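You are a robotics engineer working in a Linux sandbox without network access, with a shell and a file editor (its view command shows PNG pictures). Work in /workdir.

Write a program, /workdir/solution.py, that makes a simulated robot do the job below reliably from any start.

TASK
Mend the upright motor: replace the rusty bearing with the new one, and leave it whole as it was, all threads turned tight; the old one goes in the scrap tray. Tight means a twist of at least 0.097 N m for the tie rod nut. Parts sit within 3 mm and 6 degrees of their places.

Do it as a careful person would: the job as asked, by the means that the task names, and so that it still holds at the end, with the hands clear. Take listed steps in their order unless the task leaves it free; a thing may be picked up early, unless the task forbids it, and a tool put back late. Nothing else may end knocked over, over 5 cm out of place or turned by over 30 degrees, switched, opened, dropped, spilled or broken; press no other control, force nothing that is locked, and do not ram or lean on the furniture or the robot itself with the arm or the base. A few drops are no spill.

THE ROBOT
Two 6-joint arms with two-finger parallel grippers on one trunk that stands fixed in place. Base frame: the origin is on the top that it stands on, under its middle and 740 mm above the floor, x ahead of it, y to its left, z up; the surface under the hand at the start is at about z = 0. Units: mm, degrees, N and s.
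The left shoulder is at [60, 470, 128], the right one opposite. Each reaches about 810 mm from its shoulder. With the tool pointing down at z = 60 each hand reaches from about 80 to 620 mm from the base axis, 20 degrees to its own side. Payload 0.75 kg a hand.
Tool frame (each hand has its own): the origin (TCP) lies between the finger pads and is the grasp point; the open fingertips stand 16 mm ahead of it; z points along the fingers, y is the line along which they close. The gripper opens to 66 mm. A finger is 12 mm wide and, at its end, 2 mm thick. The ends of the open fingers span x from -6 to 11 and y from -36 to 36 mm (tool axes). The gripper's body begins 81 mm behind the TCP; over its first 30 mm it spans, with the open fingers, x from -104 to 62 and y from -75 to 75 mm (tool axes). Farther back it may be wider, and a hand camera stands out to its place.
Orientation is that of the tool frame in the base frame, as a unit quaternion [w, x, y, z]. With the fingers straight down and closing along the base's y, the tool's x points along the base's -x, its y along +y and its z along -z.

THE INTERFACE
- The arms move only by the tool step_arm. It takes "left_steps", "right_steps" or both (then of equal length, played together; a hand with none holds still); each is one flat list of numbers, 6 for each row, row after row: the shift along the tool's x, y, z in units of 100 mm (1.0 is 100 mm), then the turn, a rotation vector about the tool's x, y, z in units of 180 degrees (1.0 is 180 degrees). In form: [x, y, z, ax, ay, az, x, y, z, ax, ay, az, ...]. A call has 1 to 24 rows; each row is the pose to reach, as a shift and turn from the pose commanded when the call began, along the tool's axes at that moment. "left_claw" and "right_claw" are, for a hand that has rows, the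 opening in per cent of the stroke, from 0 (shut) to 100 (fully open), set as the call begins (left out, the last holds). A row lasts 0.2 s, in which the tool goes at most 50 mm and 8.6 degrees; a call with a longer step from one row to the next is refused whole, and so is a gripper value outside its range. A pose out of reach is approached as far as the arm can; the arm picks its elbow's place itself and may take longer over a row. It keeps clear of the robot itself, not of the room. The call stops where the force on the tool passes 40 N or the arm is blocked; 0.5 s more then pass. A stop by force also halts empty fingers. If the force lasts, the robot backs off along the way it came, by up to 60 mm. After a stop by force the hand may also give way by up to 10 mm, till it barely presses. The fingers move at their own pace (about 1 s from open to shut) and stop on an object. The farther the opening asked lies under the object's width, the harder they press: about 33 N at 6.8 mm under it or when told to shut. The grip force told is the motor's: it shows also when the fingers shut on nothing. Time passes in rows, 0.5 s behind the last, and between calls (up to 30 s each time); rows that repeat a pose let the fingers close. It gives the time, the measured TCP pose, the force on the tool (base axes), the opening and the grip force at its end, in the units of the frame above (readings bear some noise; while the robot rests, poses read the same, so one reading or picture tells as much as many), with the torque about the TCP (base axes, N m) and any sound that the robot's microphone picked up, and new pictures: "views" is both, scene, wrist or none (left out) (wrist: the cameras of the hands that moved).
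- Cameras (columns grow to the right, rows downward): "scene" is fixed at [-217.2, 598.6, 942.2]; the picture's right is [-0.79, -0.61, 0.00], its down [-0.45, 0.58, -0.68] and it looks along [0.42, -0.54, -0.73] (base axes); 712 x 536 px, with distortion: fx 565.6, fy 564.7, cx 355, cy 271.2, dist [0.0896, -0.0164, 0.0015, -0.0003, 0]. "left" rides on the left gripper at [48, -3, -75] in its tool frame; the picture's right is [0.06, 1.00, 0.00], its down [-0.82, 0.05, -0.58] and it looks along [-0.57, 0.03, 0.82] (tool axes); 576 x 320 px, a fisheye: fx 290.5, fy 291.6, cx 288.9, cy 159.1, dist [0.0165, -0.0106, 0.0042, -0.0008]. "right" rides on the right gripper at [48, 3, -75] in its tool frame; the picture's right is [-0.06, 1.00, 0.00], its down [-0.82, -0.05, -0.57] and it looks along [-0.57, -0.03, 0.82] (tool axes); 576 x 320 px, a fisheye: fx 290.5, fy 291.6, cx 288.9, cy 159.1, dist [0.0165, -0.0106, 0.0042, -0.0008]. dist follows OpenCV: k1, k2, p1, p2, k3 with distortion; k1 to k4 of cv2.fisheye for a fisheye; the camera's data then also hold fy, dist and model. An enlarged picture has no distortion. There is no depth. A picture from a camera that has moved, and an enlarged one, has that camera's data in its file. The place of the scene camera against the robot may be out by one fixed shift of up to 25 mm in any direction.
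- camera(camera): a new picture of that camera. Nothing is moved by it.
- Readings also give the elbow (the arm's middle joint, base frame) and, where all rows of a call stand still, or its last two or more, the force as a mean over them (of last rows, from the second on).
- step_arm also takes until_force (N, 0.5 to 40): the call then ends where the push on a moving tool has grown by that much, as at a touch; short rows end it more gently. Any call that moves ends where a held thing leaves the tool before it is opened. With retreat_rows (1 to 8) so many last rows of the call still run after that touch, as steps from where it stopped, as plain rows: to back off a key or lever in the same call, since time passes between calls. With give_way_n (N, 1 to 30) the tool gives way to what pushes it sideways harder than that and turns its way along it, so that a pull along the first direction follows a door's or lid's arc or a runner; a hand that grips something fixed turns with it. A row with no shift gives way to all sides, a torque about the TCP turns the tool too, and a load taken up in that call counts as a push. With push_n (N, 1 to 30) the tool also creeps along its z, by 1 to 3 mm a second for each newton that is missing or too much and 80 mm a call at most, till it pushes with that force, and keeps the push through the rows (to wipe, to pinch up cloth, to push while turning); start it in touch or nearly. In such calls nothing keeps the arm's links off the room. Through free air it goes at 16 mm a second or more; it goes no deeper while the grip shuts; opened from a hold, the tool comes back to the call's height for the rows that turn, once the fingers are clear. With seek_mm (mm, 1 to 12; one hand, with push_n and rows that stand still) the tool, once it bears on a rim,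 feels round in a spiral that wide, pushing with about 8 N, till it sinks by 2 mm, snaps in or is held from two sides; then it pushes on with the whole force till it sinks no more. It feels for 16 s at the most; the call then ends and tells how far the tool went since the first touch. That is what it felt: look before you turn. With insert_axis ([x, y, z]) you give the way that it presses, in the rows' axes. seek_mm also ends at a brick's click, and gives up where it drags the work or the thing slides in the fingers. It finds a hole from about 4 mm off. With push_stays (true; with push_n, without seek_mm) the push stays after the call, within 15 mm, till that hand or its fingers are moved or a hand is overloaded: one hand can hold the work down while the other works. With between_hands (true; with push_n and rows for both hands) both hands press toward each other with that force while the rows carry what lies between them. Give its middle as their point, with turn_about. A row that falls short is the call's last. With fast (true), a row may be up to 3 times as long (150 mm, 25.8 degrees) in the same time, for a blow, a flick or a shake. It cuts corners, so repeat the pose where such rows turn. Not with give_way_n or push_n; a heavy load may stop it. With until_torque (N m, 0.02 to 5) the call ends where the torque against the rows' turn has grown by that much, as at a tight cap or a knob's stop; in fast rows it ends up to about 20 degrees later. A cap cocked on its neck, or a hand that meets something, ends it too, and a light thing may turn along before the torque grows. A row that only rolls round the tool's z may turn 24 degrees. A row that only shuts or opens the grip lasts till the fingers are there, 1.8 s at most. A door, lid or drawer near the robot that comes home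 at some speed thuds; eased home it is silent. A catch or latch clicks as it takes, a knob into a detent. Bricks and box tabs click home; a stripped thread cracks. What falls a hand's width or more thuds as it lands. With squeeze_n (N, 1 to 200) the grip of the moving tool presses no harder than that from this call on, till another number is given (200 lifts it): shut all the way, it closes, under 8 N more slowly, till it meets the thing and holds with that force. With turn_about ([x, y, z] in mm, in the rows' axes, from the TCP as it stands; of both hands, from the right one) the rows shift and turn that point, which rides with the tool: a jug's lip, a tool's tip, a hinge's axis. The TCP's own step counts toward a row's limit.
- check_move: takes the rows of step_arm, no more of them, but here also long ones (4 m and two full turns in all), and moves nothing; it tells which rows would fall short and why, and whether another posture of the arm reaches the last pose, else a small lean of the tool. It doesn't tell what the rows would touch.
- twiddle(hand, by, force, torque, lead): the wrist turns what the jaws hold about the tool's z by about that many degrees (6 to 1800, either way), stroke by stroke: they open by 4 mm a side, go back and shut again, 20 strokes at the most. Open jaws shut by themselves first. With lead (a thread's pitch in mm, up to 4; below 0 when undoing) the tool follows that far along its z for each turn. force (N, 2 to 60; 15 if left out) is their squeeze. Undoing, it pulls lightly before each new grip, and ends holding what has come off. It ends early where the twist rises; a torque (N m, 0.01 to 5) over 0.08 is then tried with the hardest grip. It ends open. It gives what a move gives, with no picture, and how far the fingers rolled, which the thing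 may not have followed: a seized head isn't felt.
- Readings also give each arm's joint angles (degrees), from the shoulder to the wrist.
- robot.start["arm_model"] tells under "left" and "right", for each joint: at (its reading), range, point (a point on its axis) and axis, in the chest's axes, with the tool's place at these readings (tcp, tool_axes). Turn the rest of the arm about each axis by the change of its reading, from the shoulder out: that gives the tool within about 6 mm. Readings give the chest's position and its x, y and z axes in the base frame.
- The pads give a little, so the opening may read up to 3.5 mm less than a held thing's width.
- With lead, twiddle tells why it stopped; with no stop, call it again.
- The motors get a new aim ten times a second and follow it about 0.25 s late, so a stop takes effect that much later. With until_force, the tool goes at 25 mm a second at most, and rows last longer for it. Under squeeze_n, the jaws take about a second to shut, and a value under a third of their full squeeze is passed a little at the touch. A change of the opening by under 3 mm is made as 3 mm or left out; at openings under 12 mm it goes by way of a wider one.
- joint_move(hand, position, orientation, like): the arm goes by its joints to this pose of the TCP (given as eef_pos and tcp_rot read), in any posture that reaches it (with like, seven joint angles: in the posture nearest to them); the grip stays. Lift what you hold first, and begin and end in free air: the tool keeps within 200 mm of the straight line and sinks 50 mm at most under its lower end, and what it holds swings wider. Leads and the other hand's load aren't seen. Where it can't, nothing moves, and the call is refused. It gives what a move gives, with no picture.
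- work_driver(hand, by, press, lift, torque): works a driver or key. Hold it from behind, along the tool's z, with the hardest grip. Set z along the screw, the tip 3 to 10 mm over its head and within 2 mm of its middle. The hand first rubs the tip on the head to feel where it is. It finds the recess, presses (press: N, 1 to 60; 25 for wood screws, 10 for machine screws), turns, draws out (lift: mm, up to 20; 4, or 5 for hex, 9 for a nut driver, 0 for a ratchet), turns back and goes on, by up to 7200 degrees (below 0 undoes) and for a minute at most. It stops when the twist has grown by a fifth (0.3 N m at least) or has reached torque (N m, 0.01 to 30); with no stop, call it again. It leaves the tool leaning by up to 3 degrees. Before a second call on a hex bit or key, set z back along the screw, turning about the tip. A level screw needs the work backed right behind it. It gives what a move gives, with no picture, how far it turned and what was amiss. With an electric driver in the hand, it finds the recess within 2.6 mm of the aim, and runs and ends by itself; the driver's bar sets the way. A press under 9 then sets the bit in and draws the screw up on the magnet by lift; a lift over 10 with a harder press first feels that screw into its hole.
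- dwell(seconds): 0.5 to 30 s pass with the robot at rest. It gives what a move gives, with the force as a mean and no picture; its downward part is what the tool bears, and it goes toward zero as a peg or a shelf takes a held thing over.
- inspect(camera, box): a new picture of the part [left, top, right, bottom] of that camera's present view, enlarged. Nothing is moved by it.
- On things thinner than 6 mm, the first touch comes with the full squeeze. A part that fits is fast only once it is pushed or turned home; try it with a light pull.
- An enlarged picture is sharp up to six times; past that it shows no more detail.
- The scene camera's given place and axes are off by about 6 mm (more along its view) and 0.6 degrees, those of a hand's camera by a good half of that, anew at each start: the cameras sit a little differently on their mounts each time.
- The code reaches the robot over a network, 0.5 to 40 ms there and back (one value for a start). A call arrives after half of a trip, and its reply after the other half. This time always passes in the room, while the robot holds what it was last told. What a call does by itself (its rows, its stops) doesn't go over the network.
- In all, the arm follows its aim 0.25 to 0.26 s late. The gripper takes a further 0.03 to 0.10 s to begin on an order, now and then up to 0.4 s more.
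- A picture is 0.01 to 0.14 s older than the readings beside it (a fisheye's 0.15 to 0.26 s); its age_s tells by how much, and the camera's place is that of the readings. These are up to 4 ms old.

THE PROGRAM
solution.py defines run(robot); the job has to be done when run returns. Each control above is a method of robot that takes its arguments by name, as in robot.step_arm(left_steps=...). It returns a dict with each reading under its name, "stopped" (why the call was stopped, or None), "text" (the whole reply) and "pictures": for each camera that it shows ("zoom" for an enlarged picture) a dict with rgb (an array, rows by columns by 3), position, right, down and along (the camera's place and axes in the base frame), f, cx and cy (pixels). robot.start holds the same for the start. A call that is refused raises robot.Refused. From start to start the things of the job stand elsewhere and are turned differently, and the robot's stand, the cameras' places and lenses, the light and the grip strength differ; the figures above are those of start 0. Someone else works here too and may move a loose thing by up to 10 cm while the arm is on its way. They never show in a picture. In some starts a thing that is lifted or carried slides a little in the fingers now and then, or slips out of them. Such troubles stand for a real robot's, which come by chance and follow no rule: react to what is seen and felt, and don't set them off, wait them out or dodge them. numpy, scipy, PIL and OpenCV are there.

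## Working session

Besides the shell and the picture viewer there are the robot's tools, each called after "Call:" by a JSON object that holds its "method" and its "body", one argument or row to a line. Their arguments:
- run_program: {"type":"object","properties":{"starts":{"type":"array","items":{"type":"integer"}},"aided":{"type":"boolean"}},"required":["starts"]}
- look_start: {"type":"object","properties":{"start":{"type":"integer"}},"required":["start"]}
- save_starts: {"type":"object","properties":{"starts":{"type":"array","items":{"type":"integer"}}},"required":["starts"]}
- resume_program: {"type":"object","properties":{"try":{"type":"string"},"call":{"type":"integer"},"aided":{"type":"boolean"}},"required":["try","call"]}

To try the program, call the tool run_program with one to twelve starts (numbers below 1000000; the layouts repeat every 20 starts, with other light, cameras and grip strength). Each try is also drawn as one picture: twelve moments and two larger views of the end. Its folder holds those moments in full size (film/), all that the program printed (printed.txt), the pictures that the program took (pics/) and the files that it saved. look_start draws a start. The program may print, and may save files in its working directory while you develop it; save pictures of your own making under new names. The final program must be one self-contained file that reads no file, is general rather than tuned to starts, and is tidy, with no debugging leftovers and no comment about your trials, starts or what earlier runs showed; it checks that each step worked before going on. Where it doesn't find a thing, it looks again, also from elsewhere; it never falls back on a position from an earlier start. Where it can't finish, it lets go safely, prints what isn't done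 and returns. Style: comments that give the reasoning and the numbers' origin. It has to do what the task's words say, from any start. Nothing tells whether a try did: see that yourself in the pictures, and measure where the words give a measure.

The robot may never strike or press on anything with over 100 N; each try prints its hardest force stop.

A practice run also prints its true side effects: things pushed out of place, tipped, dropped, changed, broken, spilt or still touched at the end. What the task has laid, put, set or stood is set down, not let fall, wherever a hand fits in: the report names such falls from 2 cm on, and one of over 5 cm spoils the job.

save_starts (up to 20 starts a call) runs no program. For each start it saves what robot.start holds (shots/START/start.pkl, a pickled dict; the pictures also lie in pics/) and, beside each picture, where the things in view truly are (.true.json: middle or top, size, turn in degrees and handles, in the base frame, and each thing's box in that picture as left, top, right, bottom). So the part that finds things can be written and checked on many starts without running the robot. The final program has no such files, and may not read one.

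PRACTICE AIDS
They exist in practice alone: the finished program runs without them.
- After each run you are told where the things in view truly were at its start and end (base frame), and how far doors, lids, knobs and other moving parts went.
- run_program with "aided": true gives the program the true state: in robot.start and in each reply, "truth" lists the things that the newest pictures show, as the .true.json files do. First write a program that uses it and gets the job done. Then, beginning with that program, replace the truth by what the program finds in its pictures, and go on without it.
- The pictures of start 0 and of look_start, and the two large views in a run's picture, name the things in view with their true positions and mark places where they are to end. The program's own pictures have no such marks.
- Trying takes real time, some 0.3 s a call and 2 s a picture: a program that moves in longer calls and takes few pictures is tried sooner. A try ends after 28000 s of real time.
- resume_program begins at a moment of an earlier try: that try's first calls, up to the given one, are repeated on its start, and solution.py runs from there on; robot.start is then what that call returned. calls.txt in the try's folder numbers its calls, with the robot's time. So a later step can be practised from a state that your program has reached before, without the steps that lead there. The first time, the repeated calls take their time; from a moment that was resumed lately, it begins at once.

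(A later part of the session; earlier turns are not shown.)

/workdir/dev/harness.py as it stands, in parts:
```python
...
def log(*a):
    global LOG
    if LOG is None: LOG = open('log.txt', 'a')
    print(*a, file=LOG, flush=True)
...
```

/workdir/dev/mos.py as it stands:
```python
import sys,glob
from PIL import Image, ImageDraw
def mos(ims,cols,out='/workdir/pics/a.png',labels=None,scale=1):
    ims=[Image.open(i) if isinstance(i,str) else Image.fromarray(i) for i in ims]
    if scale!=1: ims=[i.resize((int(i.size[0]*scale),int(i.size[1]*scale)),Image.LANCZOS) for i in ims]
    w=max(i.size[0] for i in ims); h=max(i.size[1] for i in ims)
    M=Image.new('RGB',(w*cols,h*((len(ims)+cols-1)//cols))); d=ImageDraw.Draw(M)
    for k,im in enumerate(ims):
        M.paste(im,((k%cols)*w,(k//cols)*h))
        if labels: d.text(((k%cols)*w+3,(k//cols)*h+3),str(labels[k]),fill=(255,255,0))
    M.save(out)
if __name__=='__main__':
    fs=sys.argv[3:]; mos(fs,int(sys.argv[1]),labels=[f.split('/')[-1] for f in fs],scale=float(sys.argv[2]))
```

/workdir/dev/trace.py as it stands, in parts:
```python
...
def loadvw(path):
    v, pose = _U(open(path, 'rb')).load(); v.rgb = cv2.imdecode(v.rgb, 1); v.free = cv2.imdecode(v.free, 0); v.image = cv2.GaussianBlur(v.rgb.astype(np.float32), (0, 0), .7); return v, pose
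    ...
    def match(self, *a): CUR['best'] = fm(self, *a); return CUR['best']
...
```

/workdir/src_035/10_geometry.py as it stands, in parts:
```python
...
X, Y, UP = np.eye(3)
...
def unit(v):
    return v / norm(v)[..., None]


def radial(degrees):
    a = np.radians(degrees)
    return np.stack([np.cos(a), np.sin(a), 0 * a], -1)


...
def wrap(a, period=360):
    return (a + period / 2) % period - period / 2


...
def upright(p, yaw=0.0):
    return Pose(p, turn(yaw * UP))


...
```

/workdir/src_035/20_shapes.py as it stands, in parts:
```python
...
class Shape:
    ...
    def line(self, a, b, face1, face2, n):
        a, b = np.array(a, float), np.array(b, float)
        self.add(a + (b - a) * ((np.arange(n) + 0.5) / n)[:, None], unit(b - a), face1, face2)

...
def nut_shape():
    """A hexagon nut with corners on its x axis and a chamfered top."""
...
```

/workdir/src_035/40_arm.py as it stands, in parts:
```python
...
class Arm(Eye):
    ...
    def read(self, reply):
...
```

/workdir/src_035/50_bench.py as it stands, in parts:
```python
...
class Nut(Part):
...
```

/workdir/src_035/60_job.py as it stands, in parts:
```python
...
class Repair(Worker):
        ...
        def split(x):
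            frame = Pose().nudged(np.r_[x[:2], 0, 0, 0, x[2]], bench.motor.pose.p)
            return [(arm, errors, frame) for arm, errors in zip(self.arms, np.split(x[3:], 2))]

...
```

```bash
cd /workdir; f(){ sed -E 's/stops so far: [0-9]+, the hardest at [0-9]+ N( \/ )?//' runs/035_start$1/log.txt | grep -vE "CALL.*-> $"; }; f 5 | sed -n '/STEP 7/,/STEP 8/p' | cut -c1-250; echo; f 17 | sed -n '/STEP 11/,/grip_nut/p' | cut -c1-250
```

```text
==== STEP 7 put the rusty bearing in the scrap tray #277 wall 808 19:46:24
> find(scrap tray)  #277
> find(rusty bearing)  #277
> find(scrap tray)  #277
> take(rusty bearing, [<[ 157.2 -212.5    4. ] y6.5 t0.0>..72], 48)  #277
 > find(rusty bearing)  #277
 > grasp(rusty bearing, right, <[204.2  91.9 153.9] y105.2 t16.0>)  #277
   travel(left, <[285.  437.1 310. ] y180.0 t0.0>) -> None q[  9.2 -22.2  97.   -2.5 106.    5.5] lag[-0.43 -0.13 -1.02  0.03 -0.25  0.18] F[-3.  1. -5.] w65.9 tip[286.4 436.4 292. ] (1c 0.1s)
  travel(right, <[207.5  79.9 197.2] y105.2 t16.0>) -> None q[ 70.9  37.2  41.5  11.3  87.9 150.2] lag[ 0.25 -2.29  0.34 -0.04 -0.41 -0.51] F[ 5. 16.  5.] w52.1 tip[208.1  84.7 179.5] (3c 0.2s)
   fix(right) -> fit(0.53/468 <[202.3  97.4  -0.1] y0.1 t0.1> d[-0.5 -0.2 -0.1 -0.1 -0.1 -0.1]) v066 trim[ 0.03  0.06  0.05  0.08 -0.22  0.  ] (2c 0.4s)
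  check(right, rusty bearing) -> True <[203.   97.7 135.5] y0.2 t0.0> fit(0.58/121 <[203.   97.7 135.5] y0.2 t0.4> d[ 0.4 -0.2  0.5 -0.1  0.4 -0. ]) v067 (3c 0.6s)
  fix(right) -> fit(0.53/417 <[201.4  97.5  -0.2] y0.4 t0.1> d[-1.2  0.1 -0.2 -0.1  0.   0.2]) v068 trim[ 0.84  0.11  0.15  0.15 -0.16 -0.16] (2c 0.4s)
  settle(<[204.6  91.7 154.4] y105.2 t16.0>) -> True gap[-0.01 -0.16 -0.59 -0.01 -0.01  0.12] (2c 0.0s)
  > lift(right, rusty bearing)  #289
   CALL 290 step_arm {} -> heard: pop
   shift([ 0.   0.  29.5]) -> None q[ 71.8  39.9  40.9  11.   86.9 151.4] lag[ 0.18 -0.95 -1.61  0.27  0.21  0.15] F[ -3. -10.  -5.] w33.6 tip[203.7  94.2 156.6] foot<[202.6  95.8 152.4] y-0.3 t1.4> (1c 0.0s)
   check_hold(right) -> None v069 0.38 held [ 0.75  0.29 20.59] [  8.9 -14.9 -74.9] d[ 0.7  0.4  0.2  0.5 -1.9  0. ] q[ 71.8  39.9  40.9  11.   86.9 151.4] lag[ 0.18 -0.94 -1.58  0.26  0.22  0.15] F[0] w33.6 tip[203.7  94.3 156.9] foot<[203.5  96.2 1
 < grasp -> True  (15c 1.5s)
< take -> right  (15c 2.0s)
> find(scrap tray)  #292
> carry(right, [<[ 157.2 -212.5    4. ] y6.5 t0.0>..72], 45.00)  #292
   CALL 293 step_arm {} -> heard: thud / stopped in row 13 (right hand): the held thing left the tool; the commanded pose is now the measured one
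 ! travel: the right arm was stopped: stopped in row 13 (right hand): the held thing left the tool; the commanded pose is now the measured one
! carry: the right arm was stopped: stopped in row 13 (right hand): the held thing left the tool; the commanded pose is now the measured one
TROUBLE the right arm was stopped: stopped in row 13 (right hand): the held thing left the tool; the commanded pose is now the measured one
   TRUE ribbed end shield [209.0, 302.0, 14.0] [156.0, 112.0, 28.0] yaw -135.0 tilt 0
   TRUE new bearing [293.0, -49.0, 6.0] [35.0, 35.0, 11.0] yaw 24.0 tilt 0
   TRUE tie rod nut [206.0, -59.0, 6.0] [15.0, 13.0, 11.0] yaw 17.0 tilt 0
   TRUE tie rod nut [127.0, 222.0, 6.0] [15.0, 13.0, 11.0] yaw 150.0 tilt 0
   TRUE rusty bearing [162.0, -47.0, 6.0] [35.0, 35.0, 11.0] yaw 109.0 tilt 180
   TRUE scrap tray None [128.0, 88.0] yaw -174.0 tilt None
   TRUE scrap tray [153.0, -210.0, 16.0] [140.0, 100.0, 32.0] yaw -174.0 tilt 0
   TRUE leaflet [515.0, 328.0, 133.0] [420.0, 193.0, 265.0] yaw -104.0 tilt 0
> recover()  #294
> find(scrap tray)  #298
> find(rusty bearing)  #298
 > search(rusty bearing)  #298
  travel(right, <[ 188.5 -164.3  213.2] y-90.0 t15.0>) -> None q[ 69.8   3.7  89.7  -3.  100.5 -17.1] lag[-0.45 -0.67 -0.06  0.12  0.02 -0.03] F[1. 4. 2.] w65.9 tip[ 186.6 -167.   195.9] (2c 0.1s)
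  > spot(right, rusty bearing)  #300
   candidates(., [-50, -520], [520, 520], 0.00) -> [[293.5 -51.    0. ]..21] [294. -51.] [163. -50.] [127.  23.] [273.  24.] [140.  85.] v070 (0c 0.1s)
   match_found(., [163.  -49.7   0. ]) -> fit(0.50/118 <[162.4 -48.9   0.5] y0.0 t0.0> d[-0.6  0.7  0.5  0.   0.  -0. ]) rusty bearing v071 (0c 0.9s)
  < spot -> fit(0.50/118 <[162.4 -48.9   0.5] y0.0 t0.0> d[-0.6  0.7  0.5  0.   0.  -0. ])  (3c 1.0s)
 < search -> [right, fit(0.50/118 <[162.4 -48.9   0.5] y0.0 t0.0> d[-0.6  0.7  0.5  0.   0.  -0. ])]  (5c 1.1s)
> find(scrap tray)  #303
> take(rusty bearing, [<[ 157.2 -212.5    4. ] y6.5 t0.0>..72], 48)  #303
 > find(rusty bearing)  #303
 > grasp(rusty bearing, right, <[161.8 -47.8  20.5] y-65.1 t8.0>)  #303
  travel(right, <[164.5 -53.4  65.1] y-65.1 t8.0>) -> None q[ 72.2  15.5 101.1   8.6  57.3 -42.2] lag[ 0.18 -0.36  0.07  0.25 -0.29 -0.16] F[1. 1. 2.] w52.1 tip[166.7 -52.3  51.1] (1c 0.0s)
  check(right, rusty bearing) -> True <[163.5 -48.6   0.4] y69.9 t0.0> fit(0.39/91 <[163.5 -48.6   0.4] y69.9 t0.2> d[ 1.1  0.4 -0.1  0.2 -0.1  0. ]) v072 (2c 0.3s)
  settle(<[162.9 -47.4  20.4] y-65.1 t8.0>) -> True gap[ 0.09  0.35 -0.57 -0.02  0.03 -0.21] (0c 0.0s)
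  > lift(right, rusty bearing)  #308
   shift([ 0.  0. 25.]) -> None q[ 73.   19.6 102.6   9.   53.6 -42. ] lag[ 0.26 -1.71 -1.23 -0.13  0.46  0.14] F[ 0. -0. -5.] w33.8 tip[159.3 -52.5  14.5] foot<[160.8 -56.   10. ] y69.8 t2.0> (1c 0.0s)
   check_hold(right) -> None v073 0.32 held [ 4.16 -0.02 19.7 ] [ 3.1  7.2 45.2] d[ 0.1  0.4  0.8  0.6 -0.1 -0. ] q[ 73.1  19.6 102.5   8.9  53.6 -42. ] lag[ 0.22 -1.67 -1.18 -0.01  0.43  0.09] F[0] w33.8 tip[159.4 -52.2  15. ] foot<[160.9 -55.6  10.
 < grasp -> True  (8c 0.7s)
< take -> right  (8c 1.4s)
> find(scrap tray)  #311
> carry(right, [<[ 157.2 -212.5    4. ] y6.5 t0.0>..72], 45.00)  #311
 travel(right, <[ 157.8 -211.1   69.1] y-113.3 t7.6>) -> None q[ 68.2 -11.6 135.2   2.5  48.4   5.2] lag[-0.26 -0.96 -0.06 -0.37 -0.02  0.53] F[ 3.  7. -0.] w33.8 tip[ 158.2 -208.6   53.3] foot<[ 156.8 -211.9   49.1] y21.4 t0.3> (1c 0.0s)
< carry -> <[ 157.2 -212.5    4. ] y21.5 t0.0>  (1c 0.1s)
check(right, scrap tray) -> True <[ 153.7 -212.3    0. ] y6.7 t0.0> fit(0.54/57 <[ 153.7 -212.3   -1. ] y6.7 t0.1> d[-3.5  0.1 -1.   0.1  0.   0.2]) v074 (2c 0.2s)
> set_down(right, <[ 153.7 -212.3    4. ] y21.7 t0.0>)  #314
 check_hold(right) -> None v075 0.35 held [ 4.18  0.03 19.57] [ 2.7  7.3 45.2] d[-0.  -0.   0.1  0.2  0.4  0. ] q[ 68.2 -11.7 135.4   2.5  48.3   5.2] lag[-0.23 -0.9  -0.23 -0.4   0.05  0.48] F[0] w33.8 tip[ 158.  -209.3   52.9] foot<[ 156.5 -212.6  
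 shift([-0.  -0.  -8.8]) -> None q[ 69.5  -5.2 139.3   1.2  37.9   7. ] lag[ 0.23  0.63  0.26 -0.04 -0.69  0.27] F[-1. -3. 19.] w33.6 tip[ 155.4 -207.9    8.8] foot<[ 153.9 -211.2    4.7] y21.7 t0.2> (1c 0.0s)
 > release(right)  #317
check(right, rusty bearing) -> True <[ 154.4 -211.1    4. ] y21.8 t0.0> fit(0.40/93 <[ 154.4 -211.1    4. ] y21.8 t0.2> d[ 0.4 -0.1 -0.8 -0.2 -0.1 -0. ]) v076 (2c 0.2s)
> find(rusty bearing)  #322
   TRUE ribbed end shield [209.0, 302.0, 14.0] [156.0, 112.0, 28.0] yaw -135.0 tilt 0
   TRUE new bearing [293.0, -49.0, 6.0] [35.0, 35.0, 11.0] yaw 24.0 tilt 0
   TRUE tie rod nut [206.0, -59.0, 6.0] [15.0, 13.0, 11.0] yaw 17.0 tilt 0
   TRUE tie rod nut [127.0, 222.0, 6.0] [15.0, 13.0, 11.0] yaw 150.0 tilt 0
   TRUE rusty bearing [154.0, -209.0, 10.0] [35.0, 35.0, 11.0] yaw 59.0 tilt 180
CHECKPOINT 8 call 324 t 489.1
==== STEP 8 put the new bearing on #324 wall 926 19:48:22

==== STEP 11 screw the second nut tight #597 wall 1480 19:57:32
> find(second nut)  #597
> take(second nut, [<[150.7  32.2 143.5] y0.9 t0.0>..6])  #597
 > find(second nut)  #597
 > grasp(second nut, left, <[211.4 -22.9  19.7] y90.1 t12.0>)  #597
  travel(left, <[211.4 -32.2  63.7] y90.1 t12.0>) -> None q[75.2 49.3 45.7 -3.2 95.  -9.9] lag[ 0.24 -1.53 -0.62  0.08  0.22  0.04] F[  4. -13.   1.] w26.2 tip[212.9 -26.8  41.1] (1c 0.1s)
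   > spot(left, second nut, [211.4 -20.4   0. ])  #600
    candidates(., [  81.4 -150.4], [341.4 109.6], 0.00) -> [[137.  -12.6   0. ]..4] [137. -13.] [229.  22.] [ 244. -124.] [81. 25.] v112 (0c 0.0s)
    match_found(., [137.  -12.6   0. ]) -> fit(0.58/62 <[137.1 -12.8  -0.6] y34.9 t0.4> d[ 0.2 -0.1 -0.6 -0.2  0.4 -5.1]) second nut v113 (0c 0.3s)
   < spot -> fit(0.58/62 <[137.1 -12.8  -0.6] y34.9 t0.4> d[ 0.2 -0.1 -0.6 -0.2  0.4 -5.1])  (2c 0.4s)
  check(left, second nut) -> True <[137.1 -12.8   0. ] y34.9 t0.0> fit(0.58/62 <[137.1 -12.8  -0.6] y34.9 t0.4> d[ 0.2 -0.1 -0.6 -0.2  0.4 -5.1]) v114 (4c 0.6s)
 < grasp -> False  (5c 0.7s)
 > find(second nut)  #602
 > put_aside(second nut)  #602
  > free_spot(second nut, [137.1 -12.8   0. ], [[6.09, left, <[-4.8  0.  19.7] y180.0 t32.0>], [1.98, right, <[-4.2  0.  19.8] y180.0 t28.0>]])  #602
     travel(left, <[285.  437.1 310. ] y180.0 t0.0>) -> None q[  9.  -23.   96.6   0.1 103.8  13.3] lag[ 0.04 -0.02 -0.98  0.04  0.03  0.29] F[-2. -0. -1.] w66.0 tip[285.7 437.7 295.7] (2c 0.1s)
    travel(right, <[ 182.3 -115.1   79.8] y-45.0 t5.0>) -> None q[ 72.4  10.5 105.6  -3.6  67.7 -59.2] lag[-0.2  -0.27  0.02 -0.24 -0.21  0.27] F[-0.  1.  2.] w65.6 tip[ 182.4 -115.5   65.6] (4c 0.2s)
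   bare(right, [130. -60.   0.], 25.50) -> True v115 (6c 0.2s)
  < free_spot -> [<[130. -60.   0.] y0.0 t0.0>..24]  (6c 5.3s)
  > grasp(second nut, right, <[137.6 -18.4  19.5] y94.9 t28.0>)  #608
   travel(right, <[139.4 -39.4  59.2] y94.9 t28.0>) -> None q[ 74.2   9.4 117.2  20.2  29.8 146.2] lag[ 0.12 -0.36  0.14  0.53 -0.33 -0.85] F[1. 1. 3.] w25.7 tip[141.7 -32.4  44.8] (2c 0.1s)
   check(right, second nut) -> True <[135.7 -12.4   0. ] y30.3 t0.0> fit(0.59/56 <[135.7 -12.4  -0.3] y90.3 t0.5> d[-1.3  0.3 -0.3 -0.4  0.1 15.4]) v116 (2c 0.2s)
  ! grasp: the right arm can't reach [136. -18.  19.]
 ! put_aside: the right arm can't reach [136. -18.  19.]
! take: the right arm can't reach [136. -18.  19.]
TROUBLE the right arm can't reach [136. -18.  19.]
   TRUE ribbed end shield [150.0, 100.0, 139.0] [156.0, 112.0, 28.0] yaw -90.0 tilt 0
   TRUE tie rod nut [150.0, 168.0, 141.0] [15.0, 13.0, 11.0] yaw 41.0 tilt 0
   TRUE tie rod nut [136.0, -13.0, 6.0] [15.0, 13.0, 11.0] yaw -27.0 tilt 0
   TRUE rusty bearing [201.0, -199.0, 10.0] [35.0, 35.0, 11.0] yaw -180.0 tilt 0
   TRUE scrap tray None [128.0, 88.0] yaw -90.0 tilt None
   TRUE scrap tray [200.0, -199.0, 16.0] [140.0, 100.0, 32.0] yaw -90.0 tilt 0
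   TRUE leaflet [447.0, 373.0, 133.0] [420.0, 193.0, 265.0] yaw -85.0 tilt 0
> recover()  #613
> find(second nut)  #617
> take(second nut, [<[150.7  32.2 143.5] y0.9 t0.0>..6])  #617
 > find(second nut)  #617
 > put_aside(second nut)  #617
  > free_spot(second nut, [135.7 -12.4   0. ], [[5.20, left, <[-4.2  0.  19.8] y180.0 t28.0>], [5.31, right, <[-4.2  0.  19.8] y180.0 t28.0>]])  #617
    travel(right, <[ 173.1 -127.    76.6] y-60.0 t5.0>) -> None q[ 72.6   9.2 108.2  -2.7  67.3 -43.9] lag[-0.03 -0.57  0.33  0.07 -0.08 -0.29] F[0. 1. 3.] w65.6 tip[ 174.2 -126.7   61.5] (2c 0.1s)
   bare(right, [130. -60.   0.], 25.50) -> True v117 (4c 0.1s)
  < free_spot -> [<[130. -60.   0.] y0.0 t0.0>..24]  (4c 5.4s)
  > grasp(second nut, right, <[140.6 -15.2  19.5] y150.3 t28.0>)  #621
   travel(right, <[159.  -25.7  59.2] y150.3 t28.0>) -> None q[65.2 23.2 95.5 32.9 63.7 80.3] lag[-0.63 -0.56  0.06  0.39  0.16 -0.64] F[0. 2. 3.] w25.7 tip[148.8 -20.9  45.8] (2c 0.1s)
   check(right, second nut) -> True <[136.  -12.6   0. ] y50.9 t0.0> fit(0.63/50 <[136.  -12.6  -0.1] y50.9 t0.5> d[  0.3  -0.2  -0.1  -0.4   0.  -19.4]) v118 (2c 0.2s)
  < grasp -> False  (4c 0.4s)
 > find(second nut)  #625
 > grasp(second nut, right, <[137.7 -17.2  19.7] y110.9 t24.0>)  #625
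  travel(right, <[144.2 -34.3  60.8] y110.9 t24.0>) -> None q[ 71.2  13.6 109.6  24.7  42.1 125.5] lag[ 0.27 -2.13  0.6  -0.33 -0.51  0.75] F[ 3.  7. -2.] w25.7 tip[143.1 -27.7  44.3] (1c 0.0s)
  check(right, second nut) -> True <[135.9 -12.6   0. ] y30.9 t0.0> fit(0.81/49 <[135.9 -12.6  -0.2] y90.9 t0.0> d[-0.1 -0.  -0.2  0.  -0.  -0. ]) v119 (2c 0.2s)
 < grasp -> False  (3c 0.3s)
 > find(second nut)  #628
 > put_aside(second nut)  #628
  > free_spot(second nut, [135.9 -12.6   0. ], [[5.22, left, <[-4.2  0.  19.8] y180.0 t28.0>], [5.35, right, <[-4.2  0.  19.8] y180.0 t28.0>]])  #628
    travel(right, <[ 173.1 -127.    76.6] y-60.0 t5.0>) -> None q[ 72.8   9.2 108.7  -3.1  67.4 -43.6] lag[ 0.07 -1.59  0.01 -0.04  0.11 -0.81] F[ 2.  8. -2.] w65.6 tip[ 173.3 -130.    59.2] (2c 0.1s)
   bare(right, [130. -60.   0.], 25.50) -> True v120 (4c 0.1s)
  < free_spot -> [<[130. -60.   0.] y0.0 t0.0>..24]  (4c 5.4s)
  > grasp(second nut, right, <[140.8 -15.3  19.5] y150.9 t28.0>)  #632
   travel(right, <[159.3 -25.6  59.2] y150.9 t28.0>) -> None q[64.8 23.  95.4 32.8 64.1 79.4] lag[-0.37 -0.29 -0.29  0.14  0.21 -0.01] F[-1.  1.  2.] w25.7 tip[151.6 -22.1  47.7] (2c 0.1s)
   check(right, second nut) -> True <[135.9 -12.2   0.2] y34.4 t0.0> fit(0.63/59 <[135.9 -12.2   0.2] y34.4 t0.1> d[ -0.    0.4   0.2  -0.   -0.1 -16.5]) v121 (2c 0.3s)
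   settle(<[140.9 -14.7  19.7] y154.4 t28.0>) -> True gap[-0.19 -0.56 -1.19 -0.09  0.15 -0.41] (1c 0.0s)
   > lift(right, second nut)  #639
    shift([ 0.  0. 25.]) -> None q[67.4 28.  93.  33.1 63.8 78.7] lag[ 0.07 -2.03 -0.74 -0.1   0.42  0.29] F[ 0. -0. -5.] w12.1 tip[133.1 -11.1  19.9] foot<[134.7 -13.2  13.2] y34.1 t1.4> (1c 0.0s)
    check_hold(right) -> None v122 0.76 held [-5.28 -0.17 20.77] [ 15.4 -25.  -58.4] d[ 0.5  1.   0.4 -0.7  0.2  0. ] q[67.4 28.  93.  33.1 63.8 78.7] lag[ 0.07 -1.98 -0.73 -0.11  0.44  0.29] F[0] w12.1 tip[133.1 -10.9  20.3] foot<[135.2 -12.2  13.6]
  < grasp -> True  (10c 0.5s)
  > carry(right, [<[130. -60.   0.] y0.0 t0.0>..24], 30)  #642
   travel(right, <[134.4 -62.7  50.8] y150.7 t28.1>) -> None q[ 66.   17.  107.8  35.   57.8  77.3] lag[-0.49 -0.5   0.16  0.42  0.04 -0.39] F[-1.  0.  2.] w12.1 tip[125.9 -58.3  35.6] foot<[128.  -59.5  28.9] y30.2 t0.3> (1c 0.3s)
  < carry -> <[130. -60.   0.] y30.0 t0.0>  (1c 0.3s)
  > set_down(right, <[130. -60.   0.] y30.0 t0.0>)  #643
   check_hold(right) -> None v123 0.76 held [-5.19 -0.11 20.58] [ 15.3 -25.1 -58.5] d[ 0.3 -0.5 -0.8 -0.1  0.1 -0. ] q[ 65.9  17.2 107.8  35.1  57.9  77.3] lag[-0.38 -0.66  0.16  0.33 -0.07 -0.41] F[0] w12.1 tip[126.2 -58.8  34.6] foot<[128.2 -60.1  
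   shift([-0.  -0.  -8.9]) -> None q[ 65.4  20.5 109.2  37.9  54.   73.5] lag[-0.36 -0.27  0.46 -0.1  -0.55 -0.48] F[0. 1. 8.] w12.1 tip[128.5 -57.4   6.9] foot<[130.5 -58.7   0.4] y29.5 t0.6> (1c 0.0s)
   > release(right)  #647
 > find(second nut)  #650
 > grasp(second nut, right, <[132.8 -59.9  20.2] y149.5 t12.0>)  #650
  travel(right, <[140.8 -64.7  64.2] y149.5 t12.0>) -> None q[ 72.1  15.4 102.8  15.   61.   96.9] lag[ 0.16 -1.82 -0.64 -0.34 -0.01  0.54] F[ 1.  0. -3.] w26.0 tip[137.1 -61.7  48.8] (1c 0.0s)
  check(right, second nut) -> True <[130.8 -59.1   0. ] y31.8 t0.0> fit(0.58/46 <[130.8 -59.1  -0.1] y31.8 t0.5> d[  0.1  -0.4  -0.6  -0.1  -0.2 -17.7]) v124 (2c 0.3s)
  settle(<[133.  -60.2  19.7] y151.8 t12.0>) -> True gap[ 0.34 -0.09 -0.84  0.    0.05 -0.1 ] (2c 0.0s)
  > lift(right, second nut)  #657
   shift([ 0.  0. 25.]) -> None q[ 73.4  19.2 102.9  15.2  58.9  95.5] lag[-0.3  -1.81 -0.73  0.03  0.06  0.41] F[-1.  0. -4.] w12.1 tip[129.1 -59.7  21.1] foot<[130.3 -60.2  15.6] y31.6 t1.2> (1c 0.0s)
   check_hold(right) -> None v125 0.49 held [-2.34 -0.08 21.13] [  6.2 -11.1 -58.1] d[-0.   0.   0.4 -0.1 -0.1 -1.6] q[ 73.3  19.1 102.9  15.2  58.9  95.5] lag[-0.29 -1.78 -0.73  0.    0.09  0.36] F[0] w12.1 tip[129.2 -59.4  21.5] foot<[130.2 -60.2  
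 < grasp -> True  (10c 0.4s)
< take -> right  (43c 14.5s)
> insert(right)  #660
 > carry(right, [<[150.7  32.2 143.5] y0.9 t0.0>..6], 20.50)  #660
  travel(right, <[152.8  32.3 185.1] y-177.4 t12.1>) -> None q[ 74.   36.5  44.1  12.8 104.6  75.6] lag[ 0.17 -0.86 -0.46  0.21 -0.16 -0.75] F[ -4. -12.  -4.] w12.1 tip[150.3  31.5 172.2] foot<[151.6  31.4 166.7] y60.4 t0.2> (1c 0.0s)
 < carry -> <[150.7  32.2 143.5] y60.9 t0.0>  (1c 0.1s)
 fix(right) -> fit(0.59/215 <[149.3  99.3   0.8] y0.8 t0.2> d[-0.6  0.3  1.1 -0.2 -0.  -0.1]) v126 trim[ 0.57 -0.01 -0.99  0.3  -0.05  0.04] (2c 0.4s)
 check_hold(right) -> None v127 0.54 held [-2.17 -0.09 20.84] [  6.5 -11.1 -58. ] d[-0.1  0.   0.3 -0.3 -0.2 -0. ] q[ 74.   36.7  43.7  12.8 104.9  75.6] lag[ 0.16 -1.06 -0.04  0.2  -0.41 -0.72] F[0] w12.1 tip[150.9  32.  171.4] foot<[152.   32.  166
 settle(<[153.   32.3 173.8] y-177.4 t12.3>, [-2.2 -0.1 20.8]) -> True gap[ 0.07  0.49 -1.94 -0.16  0.   -0.51] (4c 0.0s)
 lower(<[153.   32.3 166.8] y-177.4 t12.3>, [-2.2 -0.1 20.8]) -> None q[ 74.1  35.8  49.1  12.9 100.3  74.3] lag[-0.08 -1.16  0.11  0.1  -0.18  0.28] F[1. 5. 3.] w12.1 tip[149.8  32.6 151.2] foot<[150.9  32.6 146. ] y61.0 t0.1> (3c 0.0s)
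 check_hold(right) -> None v128 0.59 held [-2.11 -0.09 20.73] [  6.5 -11.  -58.1] d[-0.   0.  -0.1 -0.   0.   0.1] q[ 74.1  35.8  49.2  12.9 100.3  74.3] lag[-0.08 -1.16  0.06  0.09 -0.13  0.29] F[0] w12.1 tip[149.8  32.6 151. ] foot<[150.8  32.6 146
 lower(<[153.   32.3 164.2] y-177.5 t12.3>, [-2.1 -0.1 20.7]) -> None q[74.  35.8 49.7 12.9 99.9 74.2] lag[-0.04 -1.24  0.1   0.11 -0.2   0.36] F[2. 5. 4.] w12.1 tip[150.1  32.1 148.1] foot<[151.2  32.1 143. ] y61.0 t0.1> (1c 0.0s)
 > release(right)  #675
wrench(second nut) -> [right, <[152.8  31.7 162.6] y165.7 t8.0>]  (0c 0.0s)
travel(right, <[156.8  30.6 192.3] y165.7 t8.0>) -> None q[ 74.8  34.1  47.4   9.3 100.9  92.3] lag[ 0.11 -2.78  1.07 -0.15 -0.69 -0.34] F[ 4. 15.  4.] w26.0 tip[156.7  32.6 172.3] (1c 0.0s)
 travel(right, <[156.8  30.6 193.7] y60.9 t8.0>) -> None q[  74.9   32.9   49.4    8.9   99.5 -162.7] lag[ 0.11 -2.06 -0.18  0.08 -0.14 -0.67] F[2. 7. 1.] w26.0 tip[155.6  31.  173.3] (2c 0.1s)
  fix(right) -> fit(0.50/197 <[147.8 101.1  -0.1] y0.7 t0.4> d[-0.1  0.6 -0.4  0.1  0.4 -0.1]) v129 trim[ 0.51 -0.36  0.06 -0.08 -0.19  0.11] (2c 0.4s)
 check(right, second nut) -> True <[150.8  31.5 143.2] y61.1 t0.0> fit(0.61/66 <[150.8  31.5 143.2] y61.1 t0.7> d[ 0.2 -0.6  0.2 -0.5  0.5  0.4]) v130 (3c 0.7s)
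 settle(<[152.4  31.1 164.2] y61.3 t8.0>, [0, 0, 12.00]) -> True gap[ 0.5   0.12  0.45 -0.18  0.66  0.06] (4c 0.0s)
grip_nut(right, <[152.8  31.7 162.6] y165.7 t8.0>, second nut, -1) -> 331.18 q[  75.7   31.4   56.8    8.6   92.8 -163.7] lag[ 0.14 -1.92 -0.36  0.12  0.12 -0.49] F[ 2.  5. -0.] w12.1 tip[150.8  31.1 148.2] (11c 0.8s)
```

View /workdir/runs/035_start2/film.png

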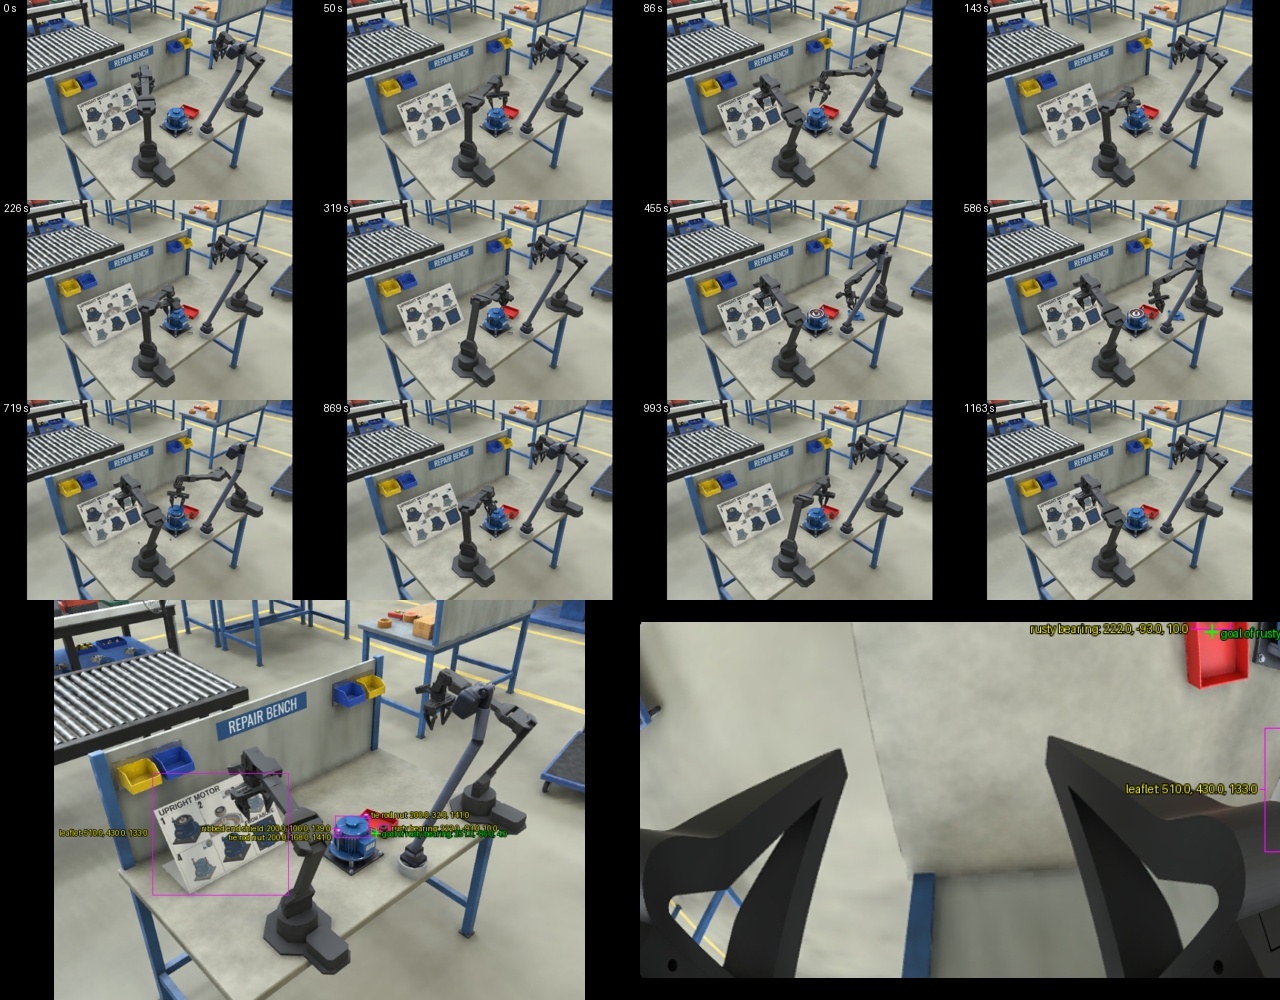

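```bash
cd /workdir; python3 dev/mos.py 4 1 runs/035_start17/v116*.jpg runs/035_start17/v118*.jpg runs/035_start17/v119*.jpg runs/035_start17/v121*.jpg; ls pics | head -50; for k in 0 1 2 3 5 6 8 9 12 14 17 19; do echo -n "$k: "; python3 - <<EOF
import re
t=open('runs/035_start$k/log.txt').read()
for s in ('STEP 10','STEP 11'):
    b=t.split('==== '+s)[1].split('==== STEP')[0]
    tw=re.findall(r'turn_nut.*?, (-?[\d.]+)\) -> None tw (-?[\d.]+) w ([\d.]+)',b)
    print(len(re.findall('grip_nut',b)), [x[1] for x in tw[-9:]], re.findall(r'check\(.*nut\) -> \w+ <\[.*?([\d.]+) *\]',b)[-1], end=' | ')
print()
EOF
done
```

```text
a.png
b.png
hands.png
m0.png
m12.png
m18.png
m6.png
scenes.png
0: 8 ['-0.15', '-0.18', '-0.20', '-0.22', '-0.26', '-0.28', '-0.32', '-0.32', '-0.38'] 136.2 | 8 ['-0.11', '-0.12', '-0.19', '-0.16', '-0.21', '-0.26', '-0.25', '-0.26', '-0.34'] 135.5 | 
1: 8 ['-0.11', '-0.14', '-0.16', '-0.16', '-0.16', '-0.21', '-0.27', '-0.27', '-0.29'] 136.1 | 8 ['-0.12', '-0.11', '-0.13', '-0.19', '-0.16', '-0.23', '-0.23', '-0.27', '-0.30'] 135.8 | 
2: 8 ['-0.07', '-0.12', '-0.12', '-0.16', '-0.16', '-0.21', '-0.26', '-0.30', '-0.35'] 136. | 8 ['-0.11', '-0.15', '-0.17', '-0.18', '-0.24', '-0.24', '-0.24', '-0.31', '-0.36'] 135.9 | 
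3: 8 ['-0.08', '-0.11', '-0.16', '-0.20', '-0.23', '-0.24', '-0.32', '-0.32', '-0.35'] 136. | 8 ['-0.13', '-0.16', '-0.18', '-0.23', '-0.26', '-0.28', '-0.32', '-0.34', '-0.42'] 136. | 
5: 8 ['-0.16', '-0.07', '-0.16', '-0.12', '-0.20', '-0.20', '-0.26', '-0.28', '-0.35'] 136.1 | 8 ['-0.14', '-0.10', '-0.12', '-0.16', '-0.22', '-0.23', '-0.27', '-0.29', '-0.33'] 135.6 | 
6: 8 ['-0.06', '-0.11', '-0.14', '-0.17', '-0.23', '-0.23', '-0.29', '-0.23', '-0.35'] 135.9 | 8 ['-0.08', '-0.09', '-0.09', '-0.10', '-0.17', '-0.21', '-0.26', '-0.29', '-0.32'] 136.1 | 
8: 8 ['-0.15', '-0.11', '-0.17', '-0.16', '-0.22', '-0.27', '-0.30', '-0.33', '-0.37'] 135.9 | 8 ['-0.11', '-0.14', '-0.14', '-0.12', '-0.19', '-0.28', '-0.28', '-0.29', '-0.34'] 135.8 | 
9: 8 ['-0.14', '-0.13', '-0.20', '-0.22', '-0.22', '-0.22', '-0.29', '-0.26', '-0.36'] 135.7 | 8 ['-0.11', '-0.14', '-0.13', '-0.21', '-0.23', '-0.25', '-0.27', '-0.28', '-0.30'] 135.9 | 
12: 8 ['-0.13', '-0.14', '-0.15', '-0.23', '-0.23', '-0.27', '-0.29', '-0.27', '-0.38'] 136.1 | 8 ['-0.10', '-0.06', '-0.09', '-0.16', '-0.22', '-0.20', '-0.27', '-0.29', '-0.31'] 135.6 | 
14: 8 ['-0.10', '-0.11', '-0.10', '-0.15', '-0.15', '-0.23', '-0.29', '-0.25', '-0.36'] 136.1 | 8 ['-0.11', '-0.10', '-0.14', '-0.19', '-0.20', '-0.23', '-0.31', '-0.32', '-0.36'] 136. | 
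17: 8 ['-0.14', '-0.11', '-0.16', '-0.16', '-0.24', '-0.25', '-0.23', '-0.26', '-0.31'] 136.2 | 9 ['-0.14', '-0.16', '-0.16', '-0.22', '-0.22', '-0.26', '-0.25', '-0.29', '-0.34'] 135.7 | 
19: 8 ['-0.07', '-0.06', '-0.08', '-0.11', '-0.18', '-0.17', '-0.26', '-0.24', '-0.32'] 136.1 | 8 ['-0.08', '-0.18', '-0.15', '-0.17', '-0.15', '-0.24', '-0.26', '-0.34', '-0.30'] 135.7 | 
```

View /workdir/pics/a.png

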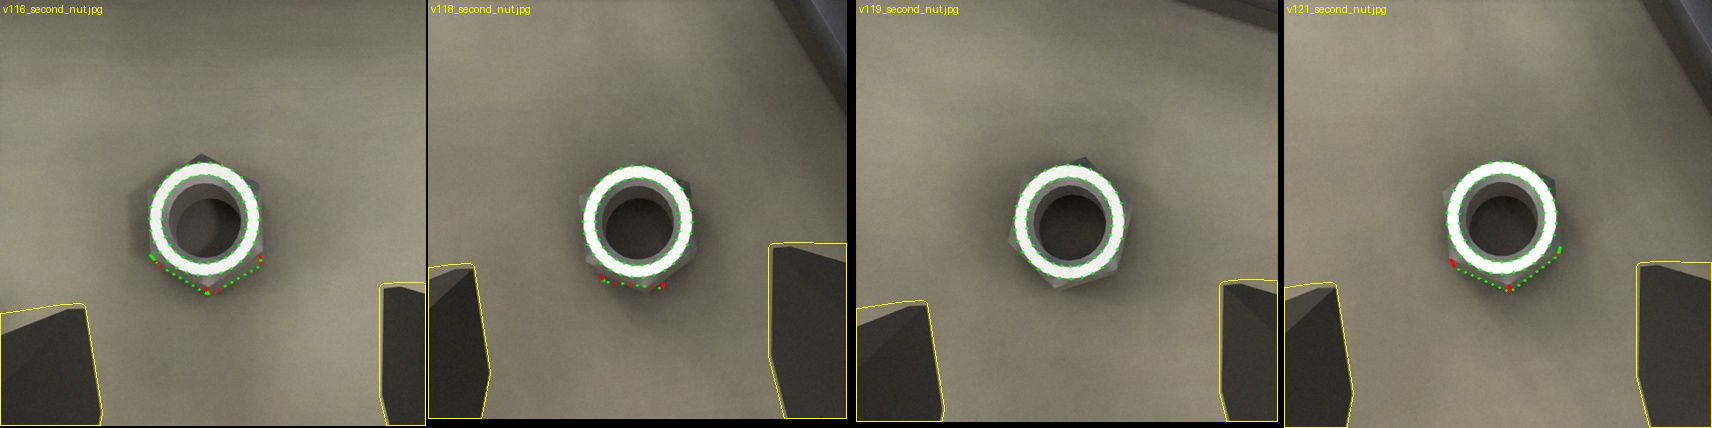

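```bash
cd /workdir; cat > /tmp/nut.py <<'EOF'
exec(open('/workdir/dev/lib.py').read()); exec(open('/workdir/dev/trace.py').read())
import glob
def shape2(zc=9.3, n=3, frac=0.6):
    s = nut_shape()
    for yaw in range(0, 360, 60):
        a, face, b = radial(yaw + np.array([0.0, 30, 60]))
        for c in (a, b):
            p = 7.5 * c + zc * UP; m = 6.5 * face + 10.7 * UP
            s.line(p, p + frac * (m - p), face, UP, n)
    return s
files = sorted(glob.glob('/workdir/runs/035_start*/v*nut.vw'))
rng = np.random.default_rng(0)
sel = [f for f in files if '17/v11' in f or '17/v12' in f] + list(rng.choice(files, 90, replace=False))
nut = Nut('n', (0,0,0)); out = []
for f in sel:
    v, pose = loadvw(f); r = []
    g = upright(pose.p, pose.yaw + rng.uniform(-30, 30))
    on = pose.p[2] > 100
    for sh in (nut_shape(), shape2()):
        nut.shape = sh
        m = nut.match(v, g, (0.3, 0.3, 3, .7, .7) if on else (3, 3, 2, 1, 1))
        r += [m.score, wrap(m.pose.yaw - pose.yaw, 60), m.pose.p[2] - pose.p[2]]
    view = np.degrees(np.arccos(unit(v.camera.p - pose.p)[2]))
    out.append(r)
    if abs(r[1]) > 3 or abs(r[4]) > 3 or '17/v1' in f: print(f[-32:], on, '%.0f' % view, np.round(r, 2))
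out = np.array(out); print(np.median(out, 0), out.min(0), out.std(0))
EOF
python3 /tmp/nut.py
```

```text
ns/035_start17/v111_first_nut.vw True 28 [ 0.67 -0.09 -0.16  0.57 -0.2  -0.09]
s/035_start17/v113_second_nut.vw False 28 [  0.59 -29.17   0.27   0.5   -1.35  -0.13]
s/035_start17/v114_second_nut.vw False 28 [ 0.58 -1.23 -0.07  0.5  -1.26 -0.12]
s/035_start17/v116_second_nut.vw False 9 [ 0.6   0.33 -0.01  0.51  3.42  0.34]
s/035_start17/v118_second_nut.vw False 7 [  0.63 -16.83   0.1    0.53 -17.12   0.36]
s/035_start17/v119_second_nut.vw False 5 [  0.81 -12.57  -0.04   0.61   2.39   0.37]
s/035_start17/v121_second_nut.vw False 8 [ 0.63  0.01 -0.    0.54 -0.75  0.29]
s/035_start17/v124_second_nut.vw False 7 [ 0.57  0.23 -0.06  0.48 -2.34  0.19]
ns/035_start17/v101_first_nut.vw True 28 [ 0.71  0.28 -0.08  0.61  0.01 -0.  ]
s/035_start17/v148_second_nut.vw True 32 [ 0.58 -0.08 -0.16  0.5   0.2   0.09]
s/035_start17/v140_second_nut.vw True 31 [ 0.58  0.08 -0.11  0.52  0.11 -0.04]
s/035_start17/v114_second_nut.vw False 28 [ 0.58 -0.91 -0.07  0.5  -1.23 -0.12]
s/035_start17/v134_second_nut.vw True 30 [ 0.56  0.06 -0.13  0.5   0.01 -0.07]
s/035_start17/v132_second_nut.vw True 31 [ 0.55  0.04 -0.12  0.5  -0.03 -0.07]
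s/035_start17/v146_second_nut.vw True 31 [ 0.58 -0.02 -0.12  0.51  0.22 -0.05]
[ 0.63 -0.   -0.14  0.55 -0.03 -0.08] [  0.49 -29.17  -0.29   0.41 -17.12  -0.27] [0.06 3.59 0.08 0.05 1.82 0.12]
```

```bash
cd /workdir; sed -i 's/s.line(p, p + frac \* (m - p), face, UP, n)/s.line(p, p + frac * (m - p), UP \/ 4 - face, UP \/ 4 - face, n)/' /tmp/nut.py; python3 /tmp/nut.py
```

```text
ns/035_start17/v111_first_nut.vw True 28 [ 0.67 -0.09 -0.16  0.62  0.23 -0.09]
s/035_start17/v113_second_nut.vw False 28 [  0.59 -29.17   0.27   0.54   3.05   0.14]
s/035_start17/v114_second_nut.vw False 28 [ 0.58 -1.23 -0.07  0.54  3.16  0.14]
s/035_start17/v116_second_nut.vw False 9 [ 0.6   0.33 -0.01  0.51  3.42  0.34]
s/035_start17/v118_second_nut.vw False 7 [  0.63 -16.83   0.1    0.53 -17.12   0.36]
s/035_start17/v119_second_nut.vw False 5 [  0.81 -12.57  -0.04   0.61   2.39   0.37]
s/035_start17/v121_second_nut.vw False 8 [ 0.63  0.01 -0.    0.54 -0.75  0.29]
s/035_start17/v124_second_nut.vw False 7 [ 0.57  0.23 -0.06  0.48 -2.34  0.19]
ns/035_start17/v101_first_nut.vw True 28 [ 0.71  0.28 -0.08  0.66  0.11  0.02]
s/035_start17/v148_second_nut.vw True 32 [ 0.58 -0.08 -0.16  0.55  0.06  0.09]
s/035_start17/v140_second_nut.vw True 31 [ 0.58  0.08 -0.11  0.55  0.09 -0.03]
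s/035_start17/v114_second_nut.vw False 28 [ 0.58 -0.91 -0.07  0.54  3.17  0.19]
s/035_start17/v134_second_nut.vw True 30 [ 0.56  0.06 -0.13  0.53  0.07 -0.04]
s/035_start17/v132_second_nut.vw True 31 [ 0.55  0.04 -0.12  0.53 -0.1  -0.03]
s/035_start17/v146_second_nut.vw True 31 [ 0.58 -0.02 -0.12  0.54  0.25 -0.03]
[ 0.63 -0.   -0.14  0.59 -0.04 -0.05] [  0.49 -29.17  -0.29   0.44 -17.12  -0.21] [0.06 3.59 0.08 0.06 1.89 0.11]
```

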